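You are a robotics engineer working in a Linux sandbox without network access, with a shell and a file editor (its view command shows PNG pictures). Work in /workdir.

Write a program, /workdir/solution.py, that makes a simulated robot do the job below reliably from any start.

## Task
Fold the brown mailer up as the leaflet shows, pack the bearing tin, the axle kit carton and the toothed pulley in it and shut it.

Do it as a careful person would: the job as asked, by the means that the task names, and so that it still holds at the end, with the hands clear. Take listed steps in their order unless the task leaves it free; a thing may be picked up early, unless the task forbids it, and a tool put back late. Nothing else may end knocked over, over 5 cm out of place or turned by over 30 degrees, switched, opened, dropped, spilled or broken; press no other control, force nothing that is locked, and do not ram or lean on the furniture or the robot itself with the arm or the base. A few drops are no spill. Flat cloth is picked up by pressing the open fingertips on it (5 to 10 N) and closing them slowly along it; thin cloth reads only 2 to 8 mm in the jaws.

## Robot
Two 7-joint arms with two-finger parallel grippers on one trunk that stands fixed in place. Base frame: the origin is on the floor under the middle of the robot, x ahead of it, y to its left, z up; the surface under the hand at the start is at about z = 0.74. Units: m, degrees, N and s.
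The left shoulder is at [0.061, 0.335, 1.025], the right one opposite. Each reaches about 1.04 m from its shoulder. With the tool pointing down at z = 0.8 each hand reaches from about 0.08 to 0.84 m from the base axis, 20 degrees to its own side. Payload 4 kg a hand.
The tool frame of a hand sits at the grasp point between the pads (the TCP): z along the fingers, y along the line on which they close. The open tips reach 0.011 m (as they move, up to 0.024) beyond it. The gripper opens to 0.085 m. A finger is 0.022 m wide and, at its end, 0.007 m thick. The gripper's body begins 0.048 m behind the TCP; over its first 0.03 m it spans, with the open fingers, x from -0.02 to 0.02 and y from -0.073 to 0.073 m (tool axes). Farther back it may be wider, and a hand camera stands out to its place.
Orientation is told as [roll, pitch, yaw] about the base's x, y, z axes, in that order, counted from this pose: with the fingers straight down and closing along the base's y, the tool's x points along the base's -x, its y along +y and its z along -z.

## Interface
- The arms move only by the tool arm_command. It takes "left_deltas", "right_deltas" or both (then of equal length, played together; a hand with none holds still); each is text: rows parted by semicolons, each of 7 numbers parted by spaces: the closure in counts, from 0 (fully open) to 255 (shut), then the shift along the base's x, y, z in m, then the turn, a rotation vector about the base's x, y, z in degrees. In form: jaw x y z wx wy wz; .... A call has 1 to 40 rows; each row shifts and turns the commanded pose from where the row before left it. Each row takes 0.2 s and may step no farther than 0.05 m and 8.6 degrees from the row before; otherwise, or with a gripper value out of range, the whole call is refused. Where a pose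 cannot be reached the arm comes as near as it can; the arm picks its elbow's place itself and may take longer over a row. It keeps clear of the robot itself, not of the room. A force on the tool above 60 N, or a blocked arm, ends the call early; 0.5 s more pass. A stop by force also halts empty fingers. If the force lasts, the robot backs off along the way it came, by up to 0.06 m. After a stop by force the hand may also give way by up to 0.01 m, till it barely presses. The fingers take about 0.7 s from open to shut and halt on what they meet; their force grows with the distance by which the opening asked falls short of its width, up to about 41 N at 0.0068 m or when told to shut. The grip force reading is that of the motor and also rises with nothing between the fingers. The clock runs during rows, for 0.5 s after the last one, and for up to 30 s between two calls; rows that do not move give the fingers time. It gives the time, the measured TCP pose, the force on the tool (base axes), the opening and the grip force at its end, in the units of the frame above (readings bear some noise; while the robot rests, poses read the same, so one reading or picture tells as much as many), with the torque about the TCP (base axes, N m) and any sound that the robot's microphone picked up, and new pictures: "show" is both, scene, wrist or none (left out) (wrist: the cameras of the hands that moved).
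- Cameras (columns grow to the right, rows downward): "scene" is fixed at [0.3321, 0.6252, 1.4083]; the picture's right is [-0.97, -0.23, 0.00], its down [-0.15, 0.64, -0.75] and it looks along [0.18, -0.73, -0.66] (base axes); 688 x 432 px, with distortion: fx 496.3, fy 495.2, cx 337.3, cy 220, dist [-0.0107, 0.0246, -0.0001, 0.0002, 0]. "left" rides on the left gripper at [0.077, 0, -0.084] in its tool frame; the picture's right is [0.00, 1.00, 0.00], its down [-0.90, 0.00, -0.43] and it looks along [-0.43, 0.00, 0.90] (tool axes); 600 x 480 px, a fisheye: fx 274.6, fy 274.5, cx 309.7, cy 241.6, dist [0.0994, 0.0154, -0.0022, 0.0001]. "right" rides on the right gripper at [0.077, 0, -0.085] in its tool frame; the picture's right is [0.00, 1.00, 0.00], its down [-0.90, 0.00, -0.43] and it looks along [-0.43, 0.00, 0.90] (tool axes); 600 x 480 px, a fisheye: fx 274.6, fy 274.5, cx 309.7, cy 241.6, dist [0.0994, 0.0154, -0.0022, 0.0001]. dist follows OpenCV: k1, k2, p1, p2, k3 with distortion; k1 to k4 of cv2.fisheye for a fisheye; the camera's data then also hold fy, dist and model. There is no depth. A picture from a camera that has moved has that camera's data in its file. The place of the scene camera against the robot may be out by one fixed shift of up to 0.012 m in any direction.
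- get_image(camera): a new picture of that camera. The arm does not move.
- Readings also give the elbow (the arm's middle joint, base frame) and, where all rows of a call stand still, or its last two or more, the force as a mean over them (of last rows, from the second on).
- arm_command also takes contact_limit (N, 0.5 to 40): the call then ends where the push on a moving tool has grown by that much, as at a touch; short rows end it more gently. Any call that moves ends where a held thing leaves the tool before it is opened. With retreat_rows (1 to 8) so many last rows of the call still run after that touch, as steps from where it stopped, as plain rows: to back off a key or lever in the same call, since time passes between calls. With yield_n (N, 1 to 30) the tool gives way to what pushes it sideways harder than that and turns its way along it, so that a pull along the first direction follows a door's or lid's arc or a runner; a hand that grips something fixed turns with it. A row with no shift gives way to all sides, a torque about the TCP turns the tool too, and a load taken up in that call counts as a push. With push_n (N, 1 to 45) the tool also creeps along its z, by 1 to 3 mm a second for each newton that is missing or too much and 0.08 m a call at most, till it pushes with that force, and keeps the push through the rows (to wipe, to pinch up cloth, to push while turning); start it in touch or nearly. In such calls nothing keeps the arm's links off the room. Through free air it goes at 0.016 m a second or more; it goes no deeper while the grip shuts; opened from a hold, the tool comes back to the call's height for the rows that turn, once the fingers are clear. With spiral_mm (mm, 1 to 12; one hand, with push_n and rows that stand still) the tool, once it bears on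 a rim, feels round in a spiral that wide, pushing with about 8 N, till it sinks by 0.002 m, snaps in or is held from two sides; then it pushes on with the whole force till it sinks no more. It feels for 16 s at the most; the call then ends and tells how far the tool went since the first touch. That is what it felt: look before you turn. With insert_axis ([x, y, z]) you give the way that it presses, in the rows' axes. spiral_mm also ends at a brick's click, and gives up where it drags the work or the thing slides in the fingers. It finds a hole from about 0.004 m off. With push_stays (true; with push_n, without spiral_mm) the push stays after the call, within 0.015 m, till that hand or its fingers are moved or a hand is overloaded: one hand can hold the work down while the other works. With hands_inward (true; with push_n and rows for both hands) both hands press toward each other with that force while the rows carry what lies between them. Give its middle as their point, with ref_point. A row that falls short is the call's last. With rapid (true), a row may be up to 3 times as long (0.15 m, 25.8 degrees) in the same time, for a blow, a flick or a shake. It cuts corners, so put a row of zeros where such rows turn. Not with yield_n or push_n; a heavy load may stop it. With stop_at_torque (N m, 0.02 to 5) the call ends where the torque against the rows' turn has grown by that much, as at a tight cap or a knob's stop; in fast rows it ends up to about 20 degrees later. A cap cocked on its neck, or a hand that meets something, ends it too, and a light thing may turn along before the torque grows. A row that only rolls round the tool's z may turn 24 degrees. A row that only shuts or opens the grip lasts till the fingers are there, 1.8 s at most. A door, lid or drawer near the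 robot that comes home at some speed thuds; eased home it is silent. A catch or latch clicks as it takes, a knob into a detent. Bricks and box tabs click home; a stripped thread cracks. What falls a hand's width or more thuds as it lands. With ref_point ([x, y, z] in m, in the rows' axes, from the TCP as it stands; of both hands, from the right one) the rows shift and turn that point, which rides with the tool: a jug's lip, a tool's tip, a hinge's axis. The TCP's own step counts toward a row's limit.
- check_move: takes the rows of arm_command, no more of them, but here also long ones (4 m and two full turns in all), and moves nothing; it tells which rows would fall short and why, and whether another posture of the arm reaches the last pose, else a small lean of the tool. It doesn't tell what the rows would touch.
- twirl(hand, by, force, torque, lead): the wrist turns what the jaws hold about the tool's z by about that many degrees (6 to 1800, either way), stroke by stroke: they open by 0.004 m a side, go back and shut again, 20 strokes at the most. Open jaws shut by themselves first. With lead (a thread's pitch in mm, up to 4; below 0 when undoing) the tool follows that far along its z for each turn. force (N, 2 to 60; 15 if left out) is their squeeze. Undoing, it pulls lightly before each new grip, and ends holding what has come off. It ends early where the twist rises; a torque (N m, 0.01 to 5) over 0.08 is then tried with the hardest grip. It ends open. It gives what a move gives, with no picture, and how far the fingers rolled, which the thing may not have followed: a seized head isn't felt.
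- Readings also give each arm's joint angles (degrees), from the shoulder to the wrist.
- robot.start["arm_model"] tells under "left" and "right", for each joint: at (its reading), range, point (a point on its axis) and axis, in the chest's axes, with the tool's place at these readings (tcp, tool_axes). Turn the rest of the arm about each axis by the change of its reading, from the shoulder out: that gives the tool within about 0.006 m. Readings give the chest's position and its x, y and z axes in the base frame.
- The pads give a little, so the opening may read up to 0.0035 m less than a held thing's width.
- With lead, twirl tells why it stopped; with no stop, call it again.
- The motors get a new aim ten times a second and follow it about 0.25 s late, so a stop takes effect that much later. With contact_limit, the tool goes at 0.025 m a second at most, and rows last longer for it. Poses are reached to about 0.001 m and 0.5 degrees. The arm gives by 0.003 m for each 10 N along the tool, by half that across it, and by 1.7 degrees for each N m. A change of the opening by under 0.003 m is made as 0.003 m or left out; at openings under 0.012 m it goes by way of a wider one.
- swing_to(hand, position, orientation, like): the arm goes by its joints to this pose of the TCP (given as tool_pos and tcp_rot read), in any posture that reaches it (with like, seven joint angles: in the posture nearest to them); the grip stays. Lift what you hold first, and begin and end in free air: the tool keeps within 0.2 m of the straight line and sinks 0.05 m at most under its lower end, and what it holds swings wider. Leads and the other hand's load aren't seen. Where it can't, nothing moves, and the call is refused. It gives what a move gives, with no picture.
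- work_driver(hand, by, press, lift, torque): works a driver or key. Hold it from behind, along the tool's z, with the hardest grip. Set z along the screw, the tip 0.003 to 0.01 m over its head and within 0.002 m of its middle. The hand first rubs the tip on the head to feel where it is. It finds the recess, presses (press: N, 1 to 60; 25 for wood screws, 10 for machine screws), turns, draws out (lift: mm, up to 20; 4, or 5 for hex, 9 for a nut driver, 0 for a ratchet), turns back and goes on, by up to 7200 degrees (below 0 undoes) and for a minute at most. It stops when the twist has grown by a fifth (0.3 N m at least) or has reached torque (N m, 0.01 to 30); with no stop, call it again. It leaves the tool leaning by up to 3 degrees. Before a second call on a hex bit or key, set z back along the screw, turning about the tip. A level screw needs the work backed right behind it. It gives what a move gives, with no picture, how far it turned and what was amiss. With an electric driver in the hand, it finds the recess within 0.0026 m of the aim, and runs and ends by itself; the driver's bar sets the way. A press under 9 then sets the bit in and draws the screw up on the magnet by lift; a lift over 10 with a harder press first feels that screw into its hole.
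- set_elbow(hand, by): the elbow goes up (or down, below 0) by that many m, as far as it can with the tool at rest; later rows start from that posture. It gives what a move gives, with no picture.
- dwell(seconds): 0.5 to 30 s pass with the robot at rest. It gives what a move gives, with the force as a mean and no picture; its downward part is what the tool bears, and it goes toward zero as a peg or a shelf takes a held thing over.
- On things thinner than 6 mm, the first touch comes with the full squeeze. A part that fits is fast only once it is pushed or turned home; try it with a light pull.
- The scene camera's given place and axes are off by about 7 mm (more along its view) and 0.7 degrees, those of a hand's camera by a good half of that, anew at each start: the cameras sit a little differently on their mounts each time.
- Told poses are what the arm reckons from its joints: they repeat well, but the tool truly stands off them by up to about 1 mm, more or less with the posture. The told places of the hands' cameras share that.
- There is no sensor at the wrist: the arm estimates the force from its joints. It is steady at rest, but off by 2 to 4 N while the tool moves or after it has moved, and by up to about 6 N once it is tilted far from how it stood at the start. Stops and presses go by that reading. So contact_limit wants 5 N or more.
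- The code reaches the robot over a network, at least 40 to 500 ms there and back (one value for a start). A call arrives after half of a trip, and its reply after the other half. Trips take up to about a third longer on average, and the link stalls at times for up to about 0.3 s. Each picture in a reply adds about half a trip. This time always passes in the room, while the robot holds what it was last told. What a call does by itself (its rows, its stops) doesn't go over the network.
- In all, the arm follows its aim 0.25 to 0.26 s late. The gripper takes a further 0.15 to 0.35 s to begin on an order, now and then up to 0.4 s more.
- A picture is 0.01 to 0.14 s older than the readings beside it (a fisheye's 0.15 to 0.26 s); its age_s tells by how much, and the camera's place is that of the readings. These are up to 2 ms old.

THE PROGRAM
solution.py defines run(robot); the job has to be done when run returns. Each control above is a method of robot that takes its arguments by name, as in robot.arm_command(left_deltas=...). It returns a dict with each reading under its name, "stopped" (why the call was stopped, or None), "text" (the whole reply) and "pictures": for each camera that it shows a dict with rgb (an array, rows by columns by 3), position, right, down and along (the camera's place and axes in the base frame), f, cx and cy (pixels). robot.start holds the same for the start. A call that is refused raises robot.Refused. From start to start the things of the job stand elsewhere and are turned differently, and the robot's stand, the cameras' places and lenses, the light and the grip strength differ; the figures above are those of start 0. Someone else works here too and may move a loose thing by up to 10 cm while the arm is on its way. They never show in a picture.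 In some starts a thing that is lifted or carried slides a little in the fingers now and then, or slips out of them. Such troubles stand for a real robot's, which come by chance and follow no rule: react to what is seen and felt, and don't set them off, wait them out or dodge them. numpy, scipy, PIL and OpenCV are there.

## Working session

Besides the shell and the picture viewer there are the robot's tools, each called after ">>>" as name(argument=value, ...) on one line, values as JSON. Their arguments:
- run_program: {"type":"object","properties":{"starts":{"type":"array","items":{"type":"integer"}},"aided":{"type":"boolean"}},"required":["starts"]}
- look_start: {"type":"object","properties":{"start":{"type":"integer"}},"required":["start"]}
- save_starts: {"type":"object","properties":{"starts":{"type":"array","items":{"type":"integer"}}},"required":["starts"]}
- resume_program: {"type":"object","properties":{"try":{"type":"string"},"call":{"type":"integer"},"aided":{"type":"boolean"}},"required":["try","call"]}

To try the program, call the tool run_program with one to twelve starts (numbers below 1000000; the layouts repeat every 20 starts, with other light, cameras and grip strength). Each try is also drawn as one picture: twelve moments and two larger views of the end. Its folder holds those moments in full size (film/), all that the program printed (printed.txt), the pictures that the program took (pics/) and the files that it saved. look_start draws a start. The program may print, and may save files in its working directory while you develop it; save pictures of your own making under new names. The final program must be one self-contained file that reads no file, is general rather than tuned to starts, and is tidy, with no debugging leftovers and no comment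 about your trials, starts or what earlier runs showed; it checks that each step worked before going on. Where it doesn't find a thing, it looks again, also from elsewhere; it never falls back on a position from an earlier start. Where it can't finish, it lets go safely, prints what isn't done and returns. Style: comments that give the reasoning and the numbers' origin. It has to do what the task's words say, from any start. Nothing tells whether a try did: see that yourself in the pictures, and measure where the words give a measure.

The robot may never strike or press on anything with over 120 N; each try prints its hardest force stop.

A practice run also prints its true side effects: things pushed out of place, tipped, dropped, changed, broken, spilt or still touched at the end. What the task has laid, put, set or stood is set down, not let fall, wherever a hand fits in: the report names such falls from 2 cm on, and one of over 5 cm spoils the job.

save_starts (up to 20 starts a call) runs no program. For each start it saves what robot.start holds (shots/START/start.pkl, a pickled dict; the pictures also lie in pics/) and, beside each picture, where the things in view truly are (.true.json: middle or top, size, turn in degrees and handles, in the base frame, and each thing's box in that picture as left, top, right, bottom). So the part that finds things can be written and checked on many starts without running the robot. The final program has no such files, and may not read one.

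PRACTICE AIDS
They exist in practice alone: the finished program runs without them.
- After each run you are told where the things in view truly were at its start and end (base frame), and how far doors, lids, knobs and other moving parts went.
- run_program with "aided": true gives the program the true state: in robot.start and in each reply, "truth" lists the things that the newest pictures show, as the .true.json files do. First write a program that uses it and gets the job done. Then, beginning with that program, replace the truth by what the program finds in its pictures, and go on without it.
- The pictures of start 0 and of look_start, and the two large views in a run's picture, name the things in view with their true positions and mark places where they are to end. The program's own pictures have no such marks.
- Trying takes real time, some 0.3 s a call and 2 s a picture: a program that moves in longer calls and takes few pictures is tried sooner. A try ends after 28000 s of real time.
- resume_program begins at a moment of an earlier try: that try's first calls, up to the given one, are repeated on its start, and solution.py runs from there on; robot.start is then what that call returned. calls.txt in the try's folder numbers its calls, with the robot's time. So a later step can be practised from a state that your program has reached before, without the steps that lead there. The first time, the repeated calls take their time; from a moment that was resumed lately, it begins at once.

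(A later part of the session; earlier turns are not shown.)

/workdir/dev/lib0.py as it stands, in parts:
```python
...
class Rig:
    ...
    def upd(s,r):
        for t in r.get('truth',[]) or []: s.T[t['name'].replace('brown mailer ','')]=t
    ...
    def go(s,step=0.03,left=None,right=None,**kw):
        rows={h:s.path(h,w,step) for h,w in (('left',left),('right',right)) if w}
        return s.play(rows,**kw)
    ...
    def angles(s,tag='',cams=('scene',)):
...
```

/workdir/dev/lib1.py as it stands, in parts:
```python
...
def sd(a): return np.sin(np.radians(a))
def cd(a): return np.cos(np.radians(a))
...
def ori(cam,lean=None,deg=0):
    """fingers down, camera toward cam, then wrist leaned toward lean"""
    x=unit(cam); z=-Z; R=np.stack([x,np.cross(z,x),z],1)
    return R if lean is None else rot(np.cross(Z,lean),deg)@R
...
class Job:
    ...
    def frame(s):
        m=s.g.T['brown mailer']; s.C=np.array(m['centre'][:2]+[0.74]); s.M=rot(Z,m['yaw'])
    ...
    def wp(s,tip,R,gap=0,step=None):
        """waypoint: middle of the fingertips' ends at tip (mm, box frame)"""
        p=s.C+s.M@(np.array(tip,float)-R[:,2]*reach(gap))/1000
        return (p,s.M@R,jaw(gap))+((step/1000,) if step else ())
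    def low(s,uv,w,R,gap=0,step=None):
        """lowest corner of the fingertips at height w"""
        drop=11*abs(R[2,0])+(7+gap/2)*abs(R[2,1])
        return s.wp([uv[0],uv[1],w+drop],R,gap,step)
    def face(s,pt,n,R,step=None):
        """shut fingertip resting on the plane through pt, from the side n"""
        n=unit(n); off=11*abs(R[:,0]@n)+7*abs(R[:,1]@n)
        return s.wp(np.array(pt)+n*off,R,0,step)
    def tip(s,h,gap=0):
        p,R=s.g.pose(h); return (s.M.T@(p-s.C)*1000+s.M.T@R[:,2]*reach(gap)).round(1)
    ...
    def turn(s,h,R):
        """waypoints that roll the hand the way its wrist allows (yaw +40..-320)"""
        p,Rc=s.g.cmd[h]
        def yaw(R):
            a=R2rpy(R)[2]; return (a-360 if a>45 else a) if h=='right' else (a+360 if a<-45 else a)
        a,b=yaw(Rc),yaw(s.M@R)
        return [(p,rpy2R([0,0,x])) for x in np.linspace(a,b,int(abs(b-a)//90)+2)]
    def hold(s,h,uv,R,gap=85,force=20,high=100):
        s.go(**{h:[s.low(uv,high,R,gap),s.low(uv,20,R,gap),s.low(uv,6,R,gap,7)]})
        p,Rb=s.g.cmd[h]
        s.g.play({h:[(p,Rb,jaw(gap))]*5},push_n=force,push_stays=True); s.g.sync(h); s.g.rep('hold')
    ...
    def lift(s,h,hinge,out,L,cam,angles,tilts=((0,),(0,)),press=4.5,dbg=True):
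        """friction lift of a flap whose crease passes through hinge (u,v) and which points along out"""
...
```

>>> run_program(starts=[10], aided=true)

```text
start 10: the program ran to its end; ended at 38 s after 15 calls; force stops 0; side effects: none; picture: runs/013_start10/film.png
truly, at the start (base frame, m): brown mailer middle [0.463, 0.014, 0.741], turned -86.0 degrees; bearing tin middle [0.413, 0.363, 0.748], turned -91.0 degrees; brown mailer inside top [0.467, 0.015, 0.743], turned -86.0 degrees; axle kit carton middle [0.435, -0.304, 0.748], turned -79.0 degrees; toothed pulley middle [0.547, -0.26, 0.748], turned -85.0 degrees; brown mailer right inner wall middle [0.477, -0.183, 0.741], turned to 0.0 degrees (shut 90.0, open 0.0); brown mailer right wall top middle [0.474, -0.146, 0.741], turned to 0.0 degrees (shut 90.0, open 0.0); brown mailer left inner wall middle [0.448, 0.212, 0.741], turned to 0.0 degrees (shut 90.0, open 0.0); brown mailer right outer wall middle [0.472, -0.108, 0.741], turned to -0.0 degrees (shut 90.0, open 0.0); brown mailer left wall top middle [0.451, 0.175, 0.741], turned to 0.0 degrees (shut 90.0, open 0.0); brown mailer left outer wall middle [0.454, 0.137, 0.741], turned to -0.0 degrees (shut 90.0, open 0.0); brown mailer left back ear middle [0.544, 0.131, 0.741], turned to 0.0 degrees (shut 90.0, open 0.0); brown mailer right front ear middle [0.381, -0.102, 0.741], turned to -0.0 degrees (shut 90.0, open 0.0); brown mailer right back ear middle [0.56, -0.089, 0.741], turned to 0.0 degrees (shut 90.0, open 0.0); brown mailer left lid wing middle [0.635, 0.13, 0.741], turned to 0.0 degrees (shut 90.0, open 0.0); brown mailer left front ear middle [0.365, 0.117, 0.741], turned to -0.0 degrees (shut 90.0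, open 0.0)
truly, at the end (base frame, m): brown mailer middle [0.462, 0.014, 0.742], turned -86.0 degrees; bearing tin middle [0.413, 0.363, 0.748], turned -91.0 degrees; brown mailer inside top [0.466, 0.014, 0.743], turned -86.0 degrees; axle kit carton middle [0.435, -0.304, 0.748], turned -79.0 degrees; toothed pulley middle [0.547, -0.26, 0.748], turned -85.0 degrees; brown mailer front wall middle [0.372, 0.007, 0.742], turned to 0.1 degrees (shut 90.0, open 0.0); brown mailer right front ear middle [0.381, -0.102, 0.742], turned to 0.0 degrees (shut 90.0, open 0.0); brown mailer left front ear middle [0.365, 0.117, 0.742], turned to 0.0 degrees (shut 90.0, open 0.0); brown mailer right outer wall middle [0.472, -0.108, 0.742], turned to 0.0 degrees (shut 90.0, open 0.0); brown mailer right wall top middle [0.474, -0.146, 0.742], turned to -0.0 degrees (shut 90.0, open 0.0); brown mailer left outer wall middle [0.453, 0.137, 0.742], turned to 0.0 degrees (shut 90.0, open 0.0); brown mailer left inner wall middle [0.447, 0.212, 0.742], turned to -0.0 degrees (shut 90.0, open 0.0); brown mailer left wall top middle [0.45, 0.175, 0.742], turned to -0.0 degrees (shut 90.0, open 0.0); brown mailer back wall middle [0.553, 0.021, 0.742], turned to 0.0 degrees (shut 90.0, open 0.0); brown mailer right inner wall middle [0.477, -0.183, 0.742], turned to -0.0 degrees (shut 90.0, open 0.0); brown mailer left back ear middle [0.543, 0.131, 0.742], turned to 0.0 degrees (shut 90.0, open 0.0)
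truly, parts that move: brown mailer right inner wall turns from 90 (shut) to 0 (open) degrees: 0 at the start, 0 to 0 on the way, -0 at the end; brown mailer right wall top turns from 90 (shut) to 0 (open) degrees: 0 at the start, 0 to 0 on the way, -0 at the end; brown mailer left inner wall turns from 90 (shut) to 0 (open) degrees: 0 at the start, 0 to 0 on the way, -0 at the end; brown mailer right outer wall turns from 90 (shut) to 0 (open) degrees: -0 at the start, -0 to -0 on the way, 0 at the end; brown mailer left wall top turns from 90 (shut) to 0 (open) degrees: 0 at the start, 0 to 0 on the way, -0 at the end; brown mailer left outer wall turns from 90 (shut) to 0 (open) degrees: -0 at the start, -0 to -0 on the way, 0 at the end; brown mailer left back ear turns from 90 (shut) to 0 (open) degrees: 0 at the start, 0 to 0 on the way, 0 at the end; brown mailer right front ear turns from 90 (shut) to 0 (open) degrees: -0 at the start, -0 to -0 on the way, 0 at the end
hold t=11.6 | l e=[0.0 0.0 0.0] 0.0d F=[-0.1, 3.6, 20.7] g=0.0855 | r e=[-0.1 -0.6 -0.1] 0.2d F=[1.9, -1.6, -2.1] g=0.0000
edge t=15.2 | l e=[0.0 -0.1 0.0] 0.0d F=[0.1, 3.4, 20.3] g=0.0855 | r e=[-4.9 -0.6 0.3] 0.7d F=[-6.8, -0.8, 1.6] g=0.0000
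[  25.3 -137.2    0.3]
arc90 t=19.6 | l e=[0.4 -0.3 0.0] 0.2d F=[0.0, 3.2, 20.7] g=0.0855 | r e=[-0.1 -0.2 0.1] 0.4d F=[-1.7, -0.4, -1.0] g=0.0000
  | M ([0.463, 0.014, 0.741], -86.0, 0)
released 90  | M ([0.463, 0.014, 0.741], -86.0, 0)
  >> ["right hand out of reach, approached as far as the arm can: row 5 (row 5: the arm would meet the robot's body; short by 0.004 m and 2.0 degrees)"]
FAR ['right'] [[13.9, 24.7, -0.4, 92.8, -0.1, 63.3, -18.2], [103.8, 37.3, 51.4, 130.3, -2.2, 6.1, -147.5]] [[0.232, 0.2931, 1.407], [0.0059, -0.0769, 1.356]] [[0.4956, 0.2171, 0.9525], [0.352, -0.0207, 0.8416]]
```

```bash
cd /workdir; ls; ls dev runs; cat dev/lib0.py
```

```text
dev
pics
runs
shots
solution.py
start0
dev:
cam.py
e1.py
e2.py
e3.py
e4.py
geo.py
grip.py
leaf.py
lib0.py
lib1.py
outl.py
top.py
v

runs:
002_start10
003_start10
004_start10
005_start10
006_start10
007_start10
008_start1
009_start1
010_start1
011_start18
012_start18
013_start10
import numpy as np
from scipy.spatial.transform import Rotation as Rot
np.set_printoptions(precision=4,suppress=True,linewidth=200)
R0=np.diag([-1.,1,-1])
HANDS=('left','right')
def rpy2R(r): return Rot.from_euler('xyz',r,degrees=True).as_matrix()@R0
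def R2rpy(R): return Rot.from_matrix(R@R0).as_euler('xyz',degrees=True)
def rot(ax,deg):
    ax=np.array(ax,float); return Rot.from_rotvec(ax/np.linalg.norm(ax)*np.radians(deg)).as_matrix()
class Rig:
    def __init__(s,robot):
        s.robot=robot; s.last=robot.start; s.cmd={}; s.jaw={}
        for h in HANDS:
            s.sync(h); s.jaw[h]=int(np.clip(round(255*(1-s.last[h+'_finger_gap']/0.085)),0,255))
        s.T={}
        s.upd(robot.start)
    def upd(s,r):
        for t in r.get('truth',[]) or []: s.T[t['name'].replace('brown mailer ','')]=t
    def pose(s,h): return np.array(s.last[h+'_tool_pos']),rpy2R(s.last[h+'_tcp_rot'])
    def sync(s,h): s.cmd[h]=s.pose(h)
    def play(s,rows,**kw):
        n=max(len(v) for v in rows.values())
        for a in range(0,n,40):
            args={}
            for h,v in rows.items():
                out=[]
                for i in range(a,min(n,a+40)):
                    p,R,j=v[min(i,len(v)-1)]
                    p0,Rp=s.cmd[h]
                    d=p-p0; w=np.degrees(Rot.from_matrix(R@Rp.T).as_rotvec())
                    out.append('%d %.5f %.5f %.5f %.3f %.3f %.3f'%(j,*d,*w))
                    s.cmd[h]=(p,R); s.jaw[h]=j
                args[h+'_deltas']=';'.join(out)
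            k=dict(kw)
            if a+40<n: k.pop('show',None)
            s.last=s.robot.arm_command(**args,**k); s.upd(s.last)
            extra=[l for l in s.last['text'].split('\n') if not l.startswith(('time_s','left_','right_','chest','left joints allow','right joints allow','stopped in row'))]
            if extra: print('  >>',extra)
            far=[h for h in rows if np.linalg.norm(s.pose(h)[0]-s.cmd[h][0])>0.02]
            if far and not s.last['stopped']:
                print('FAR',far,[s.last[h+'_joint angles'] for h in HANDS],[s.last[h+'_elbow'] for h in HANDS],[s.last[h+'_tool_pos'] for h in HANDS]); raise SystemExit
            if s.last['stopped']:
                print('  stopped:',s.last['stopped'][:90])
                for h in rows: s.sync(h)
                if 'left the tool' in s.last['stopped']:
                    import re
                    k0=a+int(re.search(r'row (\d+)',s.last['stopped']).group(1))-1
                    rest={}
                    for h,v in rows.items():
                        v=v[min(k0,len(v)-1):]; rest[h]=s.path(h,[v[0]])+v[1:]
                    return s.play(rest,**kw)
                break
        return s.last
    def path(s,h,wps,step=0.03,ang=7.0):
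        p0,Rp=s.cmd[h]; j0=s.jaw[h]; out=[]
        for w in wps:
            p,R=np.array(w[0],float),w[1]; j=w[2] if len(w)>2 and w[2] is not None else j0
            st=w[3] if len(w)>3 else step
            rv=Rot.from_matrix(R@Rp.T).as_rotvec()
            n=int(max(1,np.ceil(np.linalg.norm(p-p0)/st-1e-6),np.ceil(np.degrees(np.linalg.norm(rv))/ang)))
            for i in range(1,n+1): out.append((p0+(p-p0)*i/n,Rot.from_rotvec(rv*i/n).as_matrix()@Rp,j))
            p0,Rp,j0=p,R,j
        return out
    def go(s,step=0.03,left=None,right=None,**kw):
        rows={h:s.path(h,w,step) for h,w in (('left',left),('right',right)) if w}
        return s.play(rows,**kw)
    def rep(s,tag=''):
        o=tag+' t=%.1f'%s.last['time_s']
        for h in HANDS:
            p,R=s.pose(h); e=(p-s.cmd[h][0])*1000; ea=np.degrees(Rot.from_matrix(R@s.cmd[h][1].T).magnitude())
            o+=' | %s e=[%.1f %.1f %.1f] %.1fd F=%s g=%.4f'%(h[0],*e,ea,s.last[h+'_wrist_force'],s.last[h+'_finger_gap'])
        print(o)
    def angles(s,tag='',cams=('scene',)):
        seen={}
        for c in cams:
            r=s.robot.get_image(camera=c); s.upd(r)
            for t in r.get('truth',[]): seen[t['name'].replace('brown mailer ','')]=t
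        ab=lambda k:''.join(w[0] for w in k.split()).upper() if ' ' in k else k
        m=seen.get('brown mailer')
        print(tag,' '.join('%s=%.0f'%(ab(k),t['now']) for k,t in sorted(seen.items()) if 'now' in t and abs(t['now'])>0.6), '| M',(m['centre'],m['yaw'],m['tilt']) if m else None)
        return seen
```

```bash
cd /workdir; cat dev/lib1.py; cat dev/e4.py; cat dev/cam.py
```

```text
U=np.array([1.,0,0]); V=np.array([0,1.,0]); Z=np.array([0,0,1.])
def sd(a): return np.sin(np.radians(a))
def cd(a): return np.cos(np.radians(a))
def unit(a): a=np.array(a,float); return a/np.linalg.norm(a)
def ori(cam,lean=None,deg=0):
    """fingers down, camera toward cam, then wrist leaned toward lean"""
    x=unit(cam); z=-Z; R=np.stack([x,np.cross(z,x),z],1)
    return R if lean is None else rot(np.cross(Z,lean),deg)@R
def reach(gap): return 11+np.sqrt(57.2**2-(37.6-(85-gap)/2)**2)-43.1-0.9*(1-gap/85)
def jaw(gap): return int(np.clip(round(255*(1-gap/85.2)),0,255))
class Job:
    def __init__(s,robot):
        s.g=Rig(robot); s.robot=robot
    def frame(s):
        m=s.g.T['brown mailer']; s.C=np.array(m['centre'][:2]+[0.74]); s.M=rot(Z,m['yaw'])
    def look(s,tag,cams=('scene','left','right')):
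        s.g.angles(tag,cams); s.frame()
    def wp(s,tip,R,gap=0,step=None):
        """waypoint: middle of the fingertips' ends at tip (mm, box frame)"""
        p=s.C+s.M@(np.array(tip,float)-R[:,2]*reach(gap))/1000
        return (p,s.M@R,jaw(gap))+((step/1000,) if step else ())
    def low(s,uv,w,R,gap=0,step=None):
        """lowest corner of the fingertips at height w"""
        drop=11*abs(R[2,0])+(7+gap/2)*abs(R[2,1])
        return s.wp([uv[0],uv[1],w+drop],R,gap,step)
    def face(s,pt,n,R,step=None):
        """shut fingertip resting on the plane through pt, from the side n"""
        n=unit(n); off=11*abs(R[:,0]@n)+7*abs(R[:,1]@n)
        return s.wp(np.array(pt)+n*off,R,0,step)
    def tip(s,h,gap=0):
        p,R=s.g.pose(h); return (s.M.T@(p-s.C)*1000+s.M.T@R[:,2]*reach(gap)).round(1)
    def up(s,h,dz,gap=None,step=None):
        p,R=s.g.cmd[h]; return (p+Z*dz/1000,R,None if gap is None else jaw(gap))+((step/1000,) if step else ())
    def back(s,h,d,gap=None):
        p,R=s.g.cmd[h]; return (p-R[:,2]*d/1000,R,None if gap is None else jaw(gap))
    def go(s,tag=None,**kw):
        r=s.g.go(**kw)
        if tag: s.g.rep(tag)
        return r
    def turn(s,h,R):
        """waypoints that roll the hand the way its wrist allows (yaw +40..-320)"""
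        p,Rc=s.g.cmd[h]
        def yaw(R):
            a=R2rpy(R)[2]; return (a-360 if a>45 else a) if h=='right' else (a+360 if a<-45 else a)
        a,b=yaw(Rc),yaw(s.M@R)
        return [(p,rpy2R([0,0,x])) for x in np.linspace(a,b,int(abs(b-a)//90)+2)]
    def hold(s,h,uv,R,gap=85,force=20,high=100):
        s.go(**{h:[s.low(uv,high,R,gap),s.low(uv,20,R,gap),s.low(uv,6,R,gap,7)]})
        p,Rb=s.g.cmd[h]
        s.g.play({h:[(p,Rb,jaw(gap))]*5},push_n=force,push_stays=True); s.g.sync(h); s.g.rep('hold')
    def slide(s,h,uv,R,xy,yaw):
        g=s.g
        s.hold(h,uv,R,85,12)
        p,Rb=g.cmd[h]; M2=rot(Z,yaw); C2=np.array([xy[0],xy[1],0.74]); D=M2@s.M.T
        g.play({h:g.path(h,[(C2+D@(p-s.C),D@Rb)],0.012,4)},push_n=12); g.sync(h); g.rep('slid')
        s.go(**{h:[s.up(h,100)]})
        s.look('after slide',('scene',h))
    def lift(s,h,hinge,out,L,cam,angles,tilts=((0,),(0,)),press=4.5,dbg=True):
        """friction lift of a flap whose crease passes through hinge (u,v) and which points along out"""
        ext=11 if abs(cam@out)>0.5 else 7
        H=np.array([hinge[0],hinge[1],1.5])
        def arc(a,dr=0):
            R=ori(cam,out,np.interp(a,*tilts))
            r=dr+L-np.interp(a,[0,40,60,80,115],[press,press,press,press+1,press+4])
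            d=out*cd(a)+Z*sd(a); n=out*sd(a)-Z*cd(a)
            side=R[:,0]*np.sign(cam@out) if ext==11 else R[:,1]*np.sign(R[:,1]@out)
            return s.wp(H+r*d+1.5*n+ext*side,R)
        R=ori(cam,out,tilts[1][0]); e=(H+out*(L+ext+6))[:2]
        s.go(**{h:[s.low(e,100,R),s.low(e,15,R),s.low(e,4,R,0,6),s.low(e,0,R,0,2),arc(0)+(0.004,)]},tag='edge'); print(s.tip(h))
        for rng in angles:
            s.go(**{h:[arc(a) for a in rng]},tag='arc%d'%rng[-1])
            if dbg: s.g.angles('',('scene',h))
        return arc
def run(robot):
    J=Job(robot); J.frame(); g=J.g
    RH=ori(V,V,15)
    J.go(left=J.turn('left',RH),right=[J.wp((120,-160,150),ori(-V))],step=0.04)
    J.hold('left',(0,5),RH)
    arc=J.lift('right',(25,-56.5),-V,69,-V,[(2,5,8,12,16,20,25,30,36,42,48,54,60,66,72,78,84,90)],tilts=((30,70),(0,20)))
    J.go(right=[arc(90,25)]); J.look('released 90')
    J.go(left=[J.up('left',150),J.wp((-200,50,200),ori(V))],right=[J.up('right',50)])
    def gr(a,gap,r=35):
        return J.wp(np.array([30,-56.5,1.5])+r*(-V*cd(a)+Z*sd(a)),ori(U,-V,90-a),gap)
    J.go(right=J.turn('right',ori(U)))
    for top,wait in [(90,0),(90,10),(90,0),(120,0),(120,0),(120,20),(145,0),(145,10)]:
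        a=g.T['front wall']['now']
        J.go(right=[gr(a,40,100),gr(a,40)])
        J.go(right=[gr(a,0)]*2)
        J.go(right=[gr(x,0) for x in np.arange(a,top,6)]+[gr(top,0)])
        if wait: robot.dwell(seconds=wait)
        print('F',g.last['right_wrist_force'],g.last['right_ft_torque'],g.last['right_finger_gap'])
        g.angles('at %d wait %d'%(top,wait),('scene','left'))
        b=0.55*(top-10)+10
        J.go(right=[gr(x,0) for x in np.arange(top,b,-6)]+[gr(b,0)])
        J.go(right=[gr(b,70)]*2+[gr(b,70,100)])
        J.look('  -> rest',('scene','left'))
import numpy as np, cv2, json
def project(c,P):
    P=np.asarray(P,float); d=P-np.array(c['position'])
    x,y,z=d@np.array(c['right']),d@np.array(c['down']),d@np.array(c['along'])
    k=c['dist']
    if c['model']=='fisheye':
        r=np.hypot(x,y)+1e-12; t=np.arctan2(r,z); t2=t*t
        s=t*(1+t2*(k[0]+t2*(k[1]+t2*(k[2]+t2*k[3]))))/r
        a,b=x*s,y*s
    else:
        a,b=x/z,y/z; r2=a*a+b*b; s=1+r2*(k[0]+r2*(k[1]+r2*k[4]))
        a,b=a*s+2*k[2]*a*b+k[3]*(r2+2*a*a), b*s+k[2]*(r2+2*b*b)+2*k[3]*a*b
    return np.stack([c['f']*a+c['cx'],c['fy']*b+c['cy']],-1)
def load(p):
    c=json.load(open(p.replace('.png','.json'))); c['bgr']=cv2.imread(p); c['rgb']=c['bgr'][...,::-1].copy(); return c
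def rectify(c,o,ex,ey,nx,ny):
    X,Y=np.meshgrid(np.arange(nx),np.arange(ny))
    uv=project(c,np.array(o)+X[...,None]*np.array(ex)+Y[...,None]*np.array(ey)).astype(np.float32)
    return cv2.remap(c['bgr'],uv[...,0],uv[...,1],cv2.INTER_CUBIC)
```

View /workdir/shots/10/pics/000_scene.png

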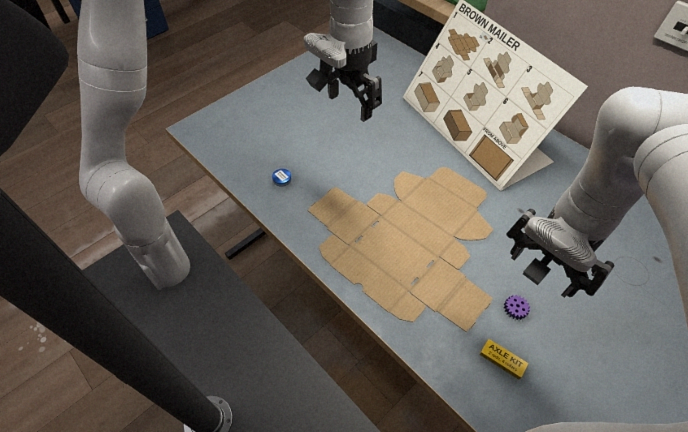

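```bash
cd /workdir; ls dev/v; cat runs/013_start10/printed.txt | cut -c1-260; ls runs/013_start10 runs/013_start10/pics
```

```text
a.png
left0.png
left1.png
right0.png
right1.png
scene0.png
scene1.png
hold t=11.6 | l e=[0.0 0.0 0.0] 0.0d F=[-0.1, 3.6, 20.7] g=0.0855 | r e=[-0.1 -0.6 -0.1] 0.2d F=[1.9, -1.6, -2.1] g=0.0000
edge t=15.2 | l e=[0.0 -0.1 0.0] 0.0d F=[0.1, 3.4, 20.3] g=0.0855 | r e=[-4.9 -0.6 0.3] 0.7d F=[-6.8, -0.8, 1.6] g=0.0000
[  25.3 -137.2    0.3]
arc90 t=19.6 | l e=[0.4 -0.3 0.0] 0.2d F=[0.0, 3.2, 20.7] g=0.0855 | r e=[-0.1 -0.2 0.1] 0.4d F=[-1.7, -0.4, -1.0] g=0.0000
  | M ([0.463, 0.014, 0.741], -86.0, 0)
released 90  | M ([0.463, 0.014, 0.741], -86.0, 0)
  >> ["right hand out of reach, approached as far as the arm can: row 5 (row 5: the arm would meet the robot's body; short by 0.004 m and 2.0 degrees)"]
FAR ['right'] [[13.9, 24.7, -0.4, 92.8, -0.1, 63.3, -18.2], [103.8, 37.3, 51.4, 130.3, -2.2, 6.1, -147.5]] [[0.232, 0.2931, 1.407], [0.0059, -0.0769, 1.356]] [[0.4956, 0.2171, 0.9525], [0.352, -0.0207, 0.8416]]
runs/013_start10:
calls.txt
film
film.png
pics
printed.txt
solution.py

runs/013_start10/pics:
000_left.json
000_left.png
000_right.json
000_right.png
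000_scene.json
000_scene.png
009_scene.json
009_scene.png
010_right.json
010_right.png
012_scene.json
012_scene.png
013_left.json
013_left.png
014_right.json
014_right.png
```

```bash
cd /workdir; cat > dev/e5.py <<'EOF'
def run(robot):
    J=Job(robot); J.frame(); g=J.g
    RH=ori(V,V,25)
    J.go(left=J.turn('left',RH),right=J.turn('right',ori(-U)),step=0.04)
    J.go(right=[J.wp((30,-150,150),ori(-U))])
    J.hold('left',(0,40),RH)
    arc=J.lift('right',(25,-56.5),-V,69,-U,[(2,5,8,12,16,20),(25,30,36,42,48,54,60,66,72,78,84,90)],tilts=((30,70),(0,25)))
    J.go(right=[arc(90,25)]); g.angles('released 90',('right',))
    H=np.array([25,-56.5,1.5]); R=ori(-U,-V,25)
    def pu(a,r=58):
        d=-V*cd(a)+Z*sd(a); n=-V*sd(a)-Z*cd(a)
        return J.face(H+r*d+1.5*n,n,R)
    a0=g.T['front wall']['now']
    if a0<20: return
    J.go(right=[pu(90,100),pu(a0-15,100),pu(a0-15,66)])
    for top,wait in [(90,0),(90,15),(120,0),(120,0),(120,15),(150,0),(165,0),(178,0),(178,15)]:
        a=g.T['front wall']['now']
        J.go(right=[pu(x,np.interp(x,[50,90],[66,60])) for x in np.arange(a-10,top,6)]+[pu(top,60)]*2)
        print('F',g.last['right_wrist_force'])
        if wait: print('F',robot.dwell(seconds=wait)['right_wrist_force'])
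        g.angles('at %d wait %d'%(top,wait),('right',))
        b=0.55*(top-10)-12
        J.go(right=[pu(x,np.interp(x,[50,90],[66,60])) for x in np.arange(top,b,-6)]+[pu(b,66)]*2)
        print('F',g.last['right_wrist_force'])
        g.angles('  -> rest',('right',))
    robot.dwell(seconds=30); g.angles('  -> 30 s',('right',))
EOF
cat dev/lib0.py dev/lib1.py dev/e5.py > solution.py
```

```text
(no output)
```

>>> run_program(starts=[10], aided=true)

```text
start 10: the program ran to its end; ended at 26 s after 13 calls; force stops 0; side effects: spares mailer is still touched; picture: runs/014_start10/film.png
truly, at the start (base frame, m): brown mailer middle [0.463, 0.014, 0.741], turned -86.0 degrees; bearing tin middle [0.413, 0.363, 0.748], turned -91.0 degrees; brown mailer inside top [0.467, 0.015, 0.743], turned -86.0 degrees; axle kit carton middle [0.435, -0.304, 0.748], turned -79.0 degrees; toothed pulley middle [0.547, -0.26, 0.748], turned -85.0 degrees; brown mailer right inner wall middle [0.477, -0.183, 0.741], turned to 0.0 degrees (shut 90.0, open 0.0); brown mailer right wall top middle [0.474, -0.146, 0.741], turned to 0.0 degrees (shut 90.0, open 0.0); brown mailer left inner wall middle [0.448, 0.212, 0.741], turned to 0.0 degrees (shut 90.0, open 0.0); brown mailer right outer wall middle [0.472, -0.108, 0.741], turned to -0.0 degrees (shut 90.0, open 0.0); brown mailer left wall top middle [0.451, 0.175, 0.741], turned to 0.0 degrees (shut 90.0, open 0.0); brown mailer left outer wall middle [0.454, 0.137, 0.741], turned to -0.0 degrees (shut 90.0, open 0.0); brown mailer left back ear middle [0.544, 0.131, 0.741], turned to 0.0 degrees (shut 90.0, open 0.0); brown mailer right front ear middle [0.381, -0.102, 0.741], turned to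 -0.0 degrees (shut 90.0, open 0.0); brown mailer right back ear middle [0.56, -0.089, 0.741], turned to 0.0 degrees (shut 90.0, open 0.0); brown mailer left lid wing middle [0.635, 0.13, 0.741], turned to 0.0 degrees (shut 90.0, open 0.0); brown mailer left front ear middle [0.365, 0.117, 0.741], turned to -0.0 degrees (shut 90.0, open 0.0)
truly, at the end (base frame, m): brown mailer middle [0.462, 0.014, 0.741], turned -86.0 degrees; bearing tin middle [0.413, 0.363, 0.748], turned -91.0 degrees; brown mailer inside top [0.466, 0.014, 0.743], turned -86.0 degrees; axle kit carton middle [0.435, -0.304, 0.748], turned -79.0 degrees; toothed pulley middle [0.547, -0.26, 0.748], turned -85.0 degrees; brown mailer back wall middle [0.553, 0.021, 0.741], turned to 0.0 degrees (shut 90.0, open 0.0); brown mailer front wall middle [0.372, 0.007, 0.742], turned to -0.0 degrees (shut 90.0, open 0.0); brown mailer right back ear middle [0.56, -0.089, 0.741], turned to 0.0 degrees (shut 90.0, open 0.0); brown mailer left back ear middle [0.544, 0.131, 0.741], turned to 0.0 degrees (shut 90.0, open 0.0); brown mailer right outer wall middle [0.472, -0.109, 0.742], turned to 0.0 degrees (shut 90.0, open 0.0); brown mailer left outer wall middle [0.453, 0.137, 0.742], turned to 0.0 degrees (shut 90.0, open 0.0); brown mailer right front ear middle [0.381, -0.102, 0.742], turned to 0.0 degrees (shut 90.0, open 0.0); brown mailer lid middle [0.642, 0.028, 0.741], turned to -0.0 degrees (shut 90.0, open 0.0); brown mailer right wall top middle [0.474, -0.146, 0.742], turned to -0.0 degrees (shut 90.0, open 0.0); brown mailer left wall top middle [0.451, 0.175, 0.742], turned to -0.0 degrees (shut 90.0, open 0.0); brown mailer right lid wing middle [0.65, -0.075, 0.742], turned to -0.0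 degrees (shut 90.0, open 0.0)
truly, parts that move: brown mailer right inner wall turns from 90 (shut) to 0 (open) degrees: 0 at the start, 0 to 0 on the way, 0 at the end; brown mailer right wall top turns from 90 (shut) to 0 (open) degrees: 0 at the start, 0 to 0 on the way, -0 at the end; brown mailer left inner wall turns from 90 (shut) to 0 (open) degrees: 0 at the start, 0 to 0 on the way, 0 at the end; brown mailer right outer wall turns from 90 (shut) to 0 (open) degrees: -0 at the start, -0 to -0 on the way, 0 at the end; brown mailer left wall top turns from 90 (shut) to 0 (open) degrees: 0 at the start, 0 to 0 on the way, -0 at the end; brown mailer left outer wall turns from 90 (shut) to 0 (open) degrees: -0 at the start, -0 to -0 on the way, 0 at the end; brown mailer left back ear turns from 90 (shut) to 0 (open) degrees: 0 at the start, 0 to 0 on the way, 0 at the end; brown mailer right front ear turns from 90 (shut) to 0 (open) degrees: -0 at the start, -0 to -0 on the way, 0 at the end
hold t=14.6 | l e=[0.0 0.0 0.0] 0.0d F=[2.0, 4.0, 20.7] g=0.0855 | r e=[0.3 -0.0 0.4] 0.2d F=[1.5, -0.2, -2.4] g=0.0000
edge t=17.7 | l e=[-0.1 -0.1 0.0] 0.1d F=[2.1, 3.7, 20.5] g=0.0855 | r e=[-0.8 0.5 2.4] 0.2d F=[-1.8, 0.6, 2.6] g=0.0000
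[  24.4 -128.7    2.4]
arc20 t=19.7 | l e=[-0.1 -0.1 0.0] 0.1d F=[2.0, 3.5, 20.5] g=0.0855 | r e=[0.6 -0.4 0.7] 0.2d F=[-0.2, -0.2, -1.5] g=0.0000
  | M ([0.463, 0.014, 0.741], -86.0, 0)
arc90 t=23.7 | l e=[-0.1 -0.2 -0.1] 0.1d F=[1.8, 3.4, 20.7] g=0.0855 | r e=[0.3 0.8 0.5] 0.3d F=[-0.9, -0.5, -1.5] g=0.0000
  | M ([0.463, 0.014, 0.741], -86.0, 0)
released 90  | M ([0.462, 0.014, 0.741], -86.0, 0)
```

```bash
cd /workdir
cat > dev/e6.py <<'EOF'
def run(robot):
    J=Job(robot); J.frame(); g=J.g
    RH=ori(V,V,25)
    J.go(left=J.turn('left',RH),right=J.turn('right',ori(-U)),step=0.04)
    J.go(right=[J.wp((40,-150,100),ori(-U))])
    J.hold('left',(0,40),RH)
    E=-125.5
    for face,lean in [('y',0),('y',8),('pad',3),('pad',10),('x',0),('x',6)]:
        R=ori(-V if face=='x' else -U,-V,lean); gap=85 if face=='pad' else 0
        def at(v,w,step=None):
            # v: where the pushing lower edge of the finger is; w: lowest point
            side=R[:,0]*np.sign(R[1,0]) if face=='x' else R[:,1]*np.sign(R[1,1])
            ext={'x':11,'y':7,'pad':-42.5}[face]
            c=np.array([40,v,0])-side*ext
            return J.low(c[:2],w,R,gap,step)
        J.go(right=[at(E-8,30)]*3)
        for press in (2,4,7):
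            J.go(right=[at(E-6,20),at(E-6,4,6),at(E-6,-1.5,2),at(E-6,-1.5)])
            f0=np.array(g.last['right_wrist_force']); t0=J.tip('right',gap)
            J.go(right=[at(E+press,-1.5,3),at(E+press,-1.5)])
            f1=np.array(g.last['right_wrist_force']); t1=J.tip('right',gap)
            J.go(right=[at(E+press,1,2),at(E+press+1,11,2.5)])
            f2=np.array(g.last['right_wrist_force']); t2=J.tip('right',gap)
            r=robot.get_image(camera='right'); g.upd(r)
            print(face,lean,press,'ANG',[t['now'] for t in r['truth'] if t['name'].endswith('front wall')],f0[[0,2]],t0[1:],'|',f1[[0,2]],(t1-t0)[1:],'|',f2[[0,2]],(t2-t0)[1:])
            J.go(right=[at(E+press,3,4),at(E-8,3,5),at(E-8,20),at(E+15,20),at(E+15,2,6),at(E+15,20)] if face!='pad' else [at(E+press,3,4),at(E-8,3,5),at(E-8,20)])
        g.angles('',('right',)); J.frame()
EOF
cat dev/lib0.py dev/lib1.py dev/e6.py > solution.py
```

```text
(no output)
```

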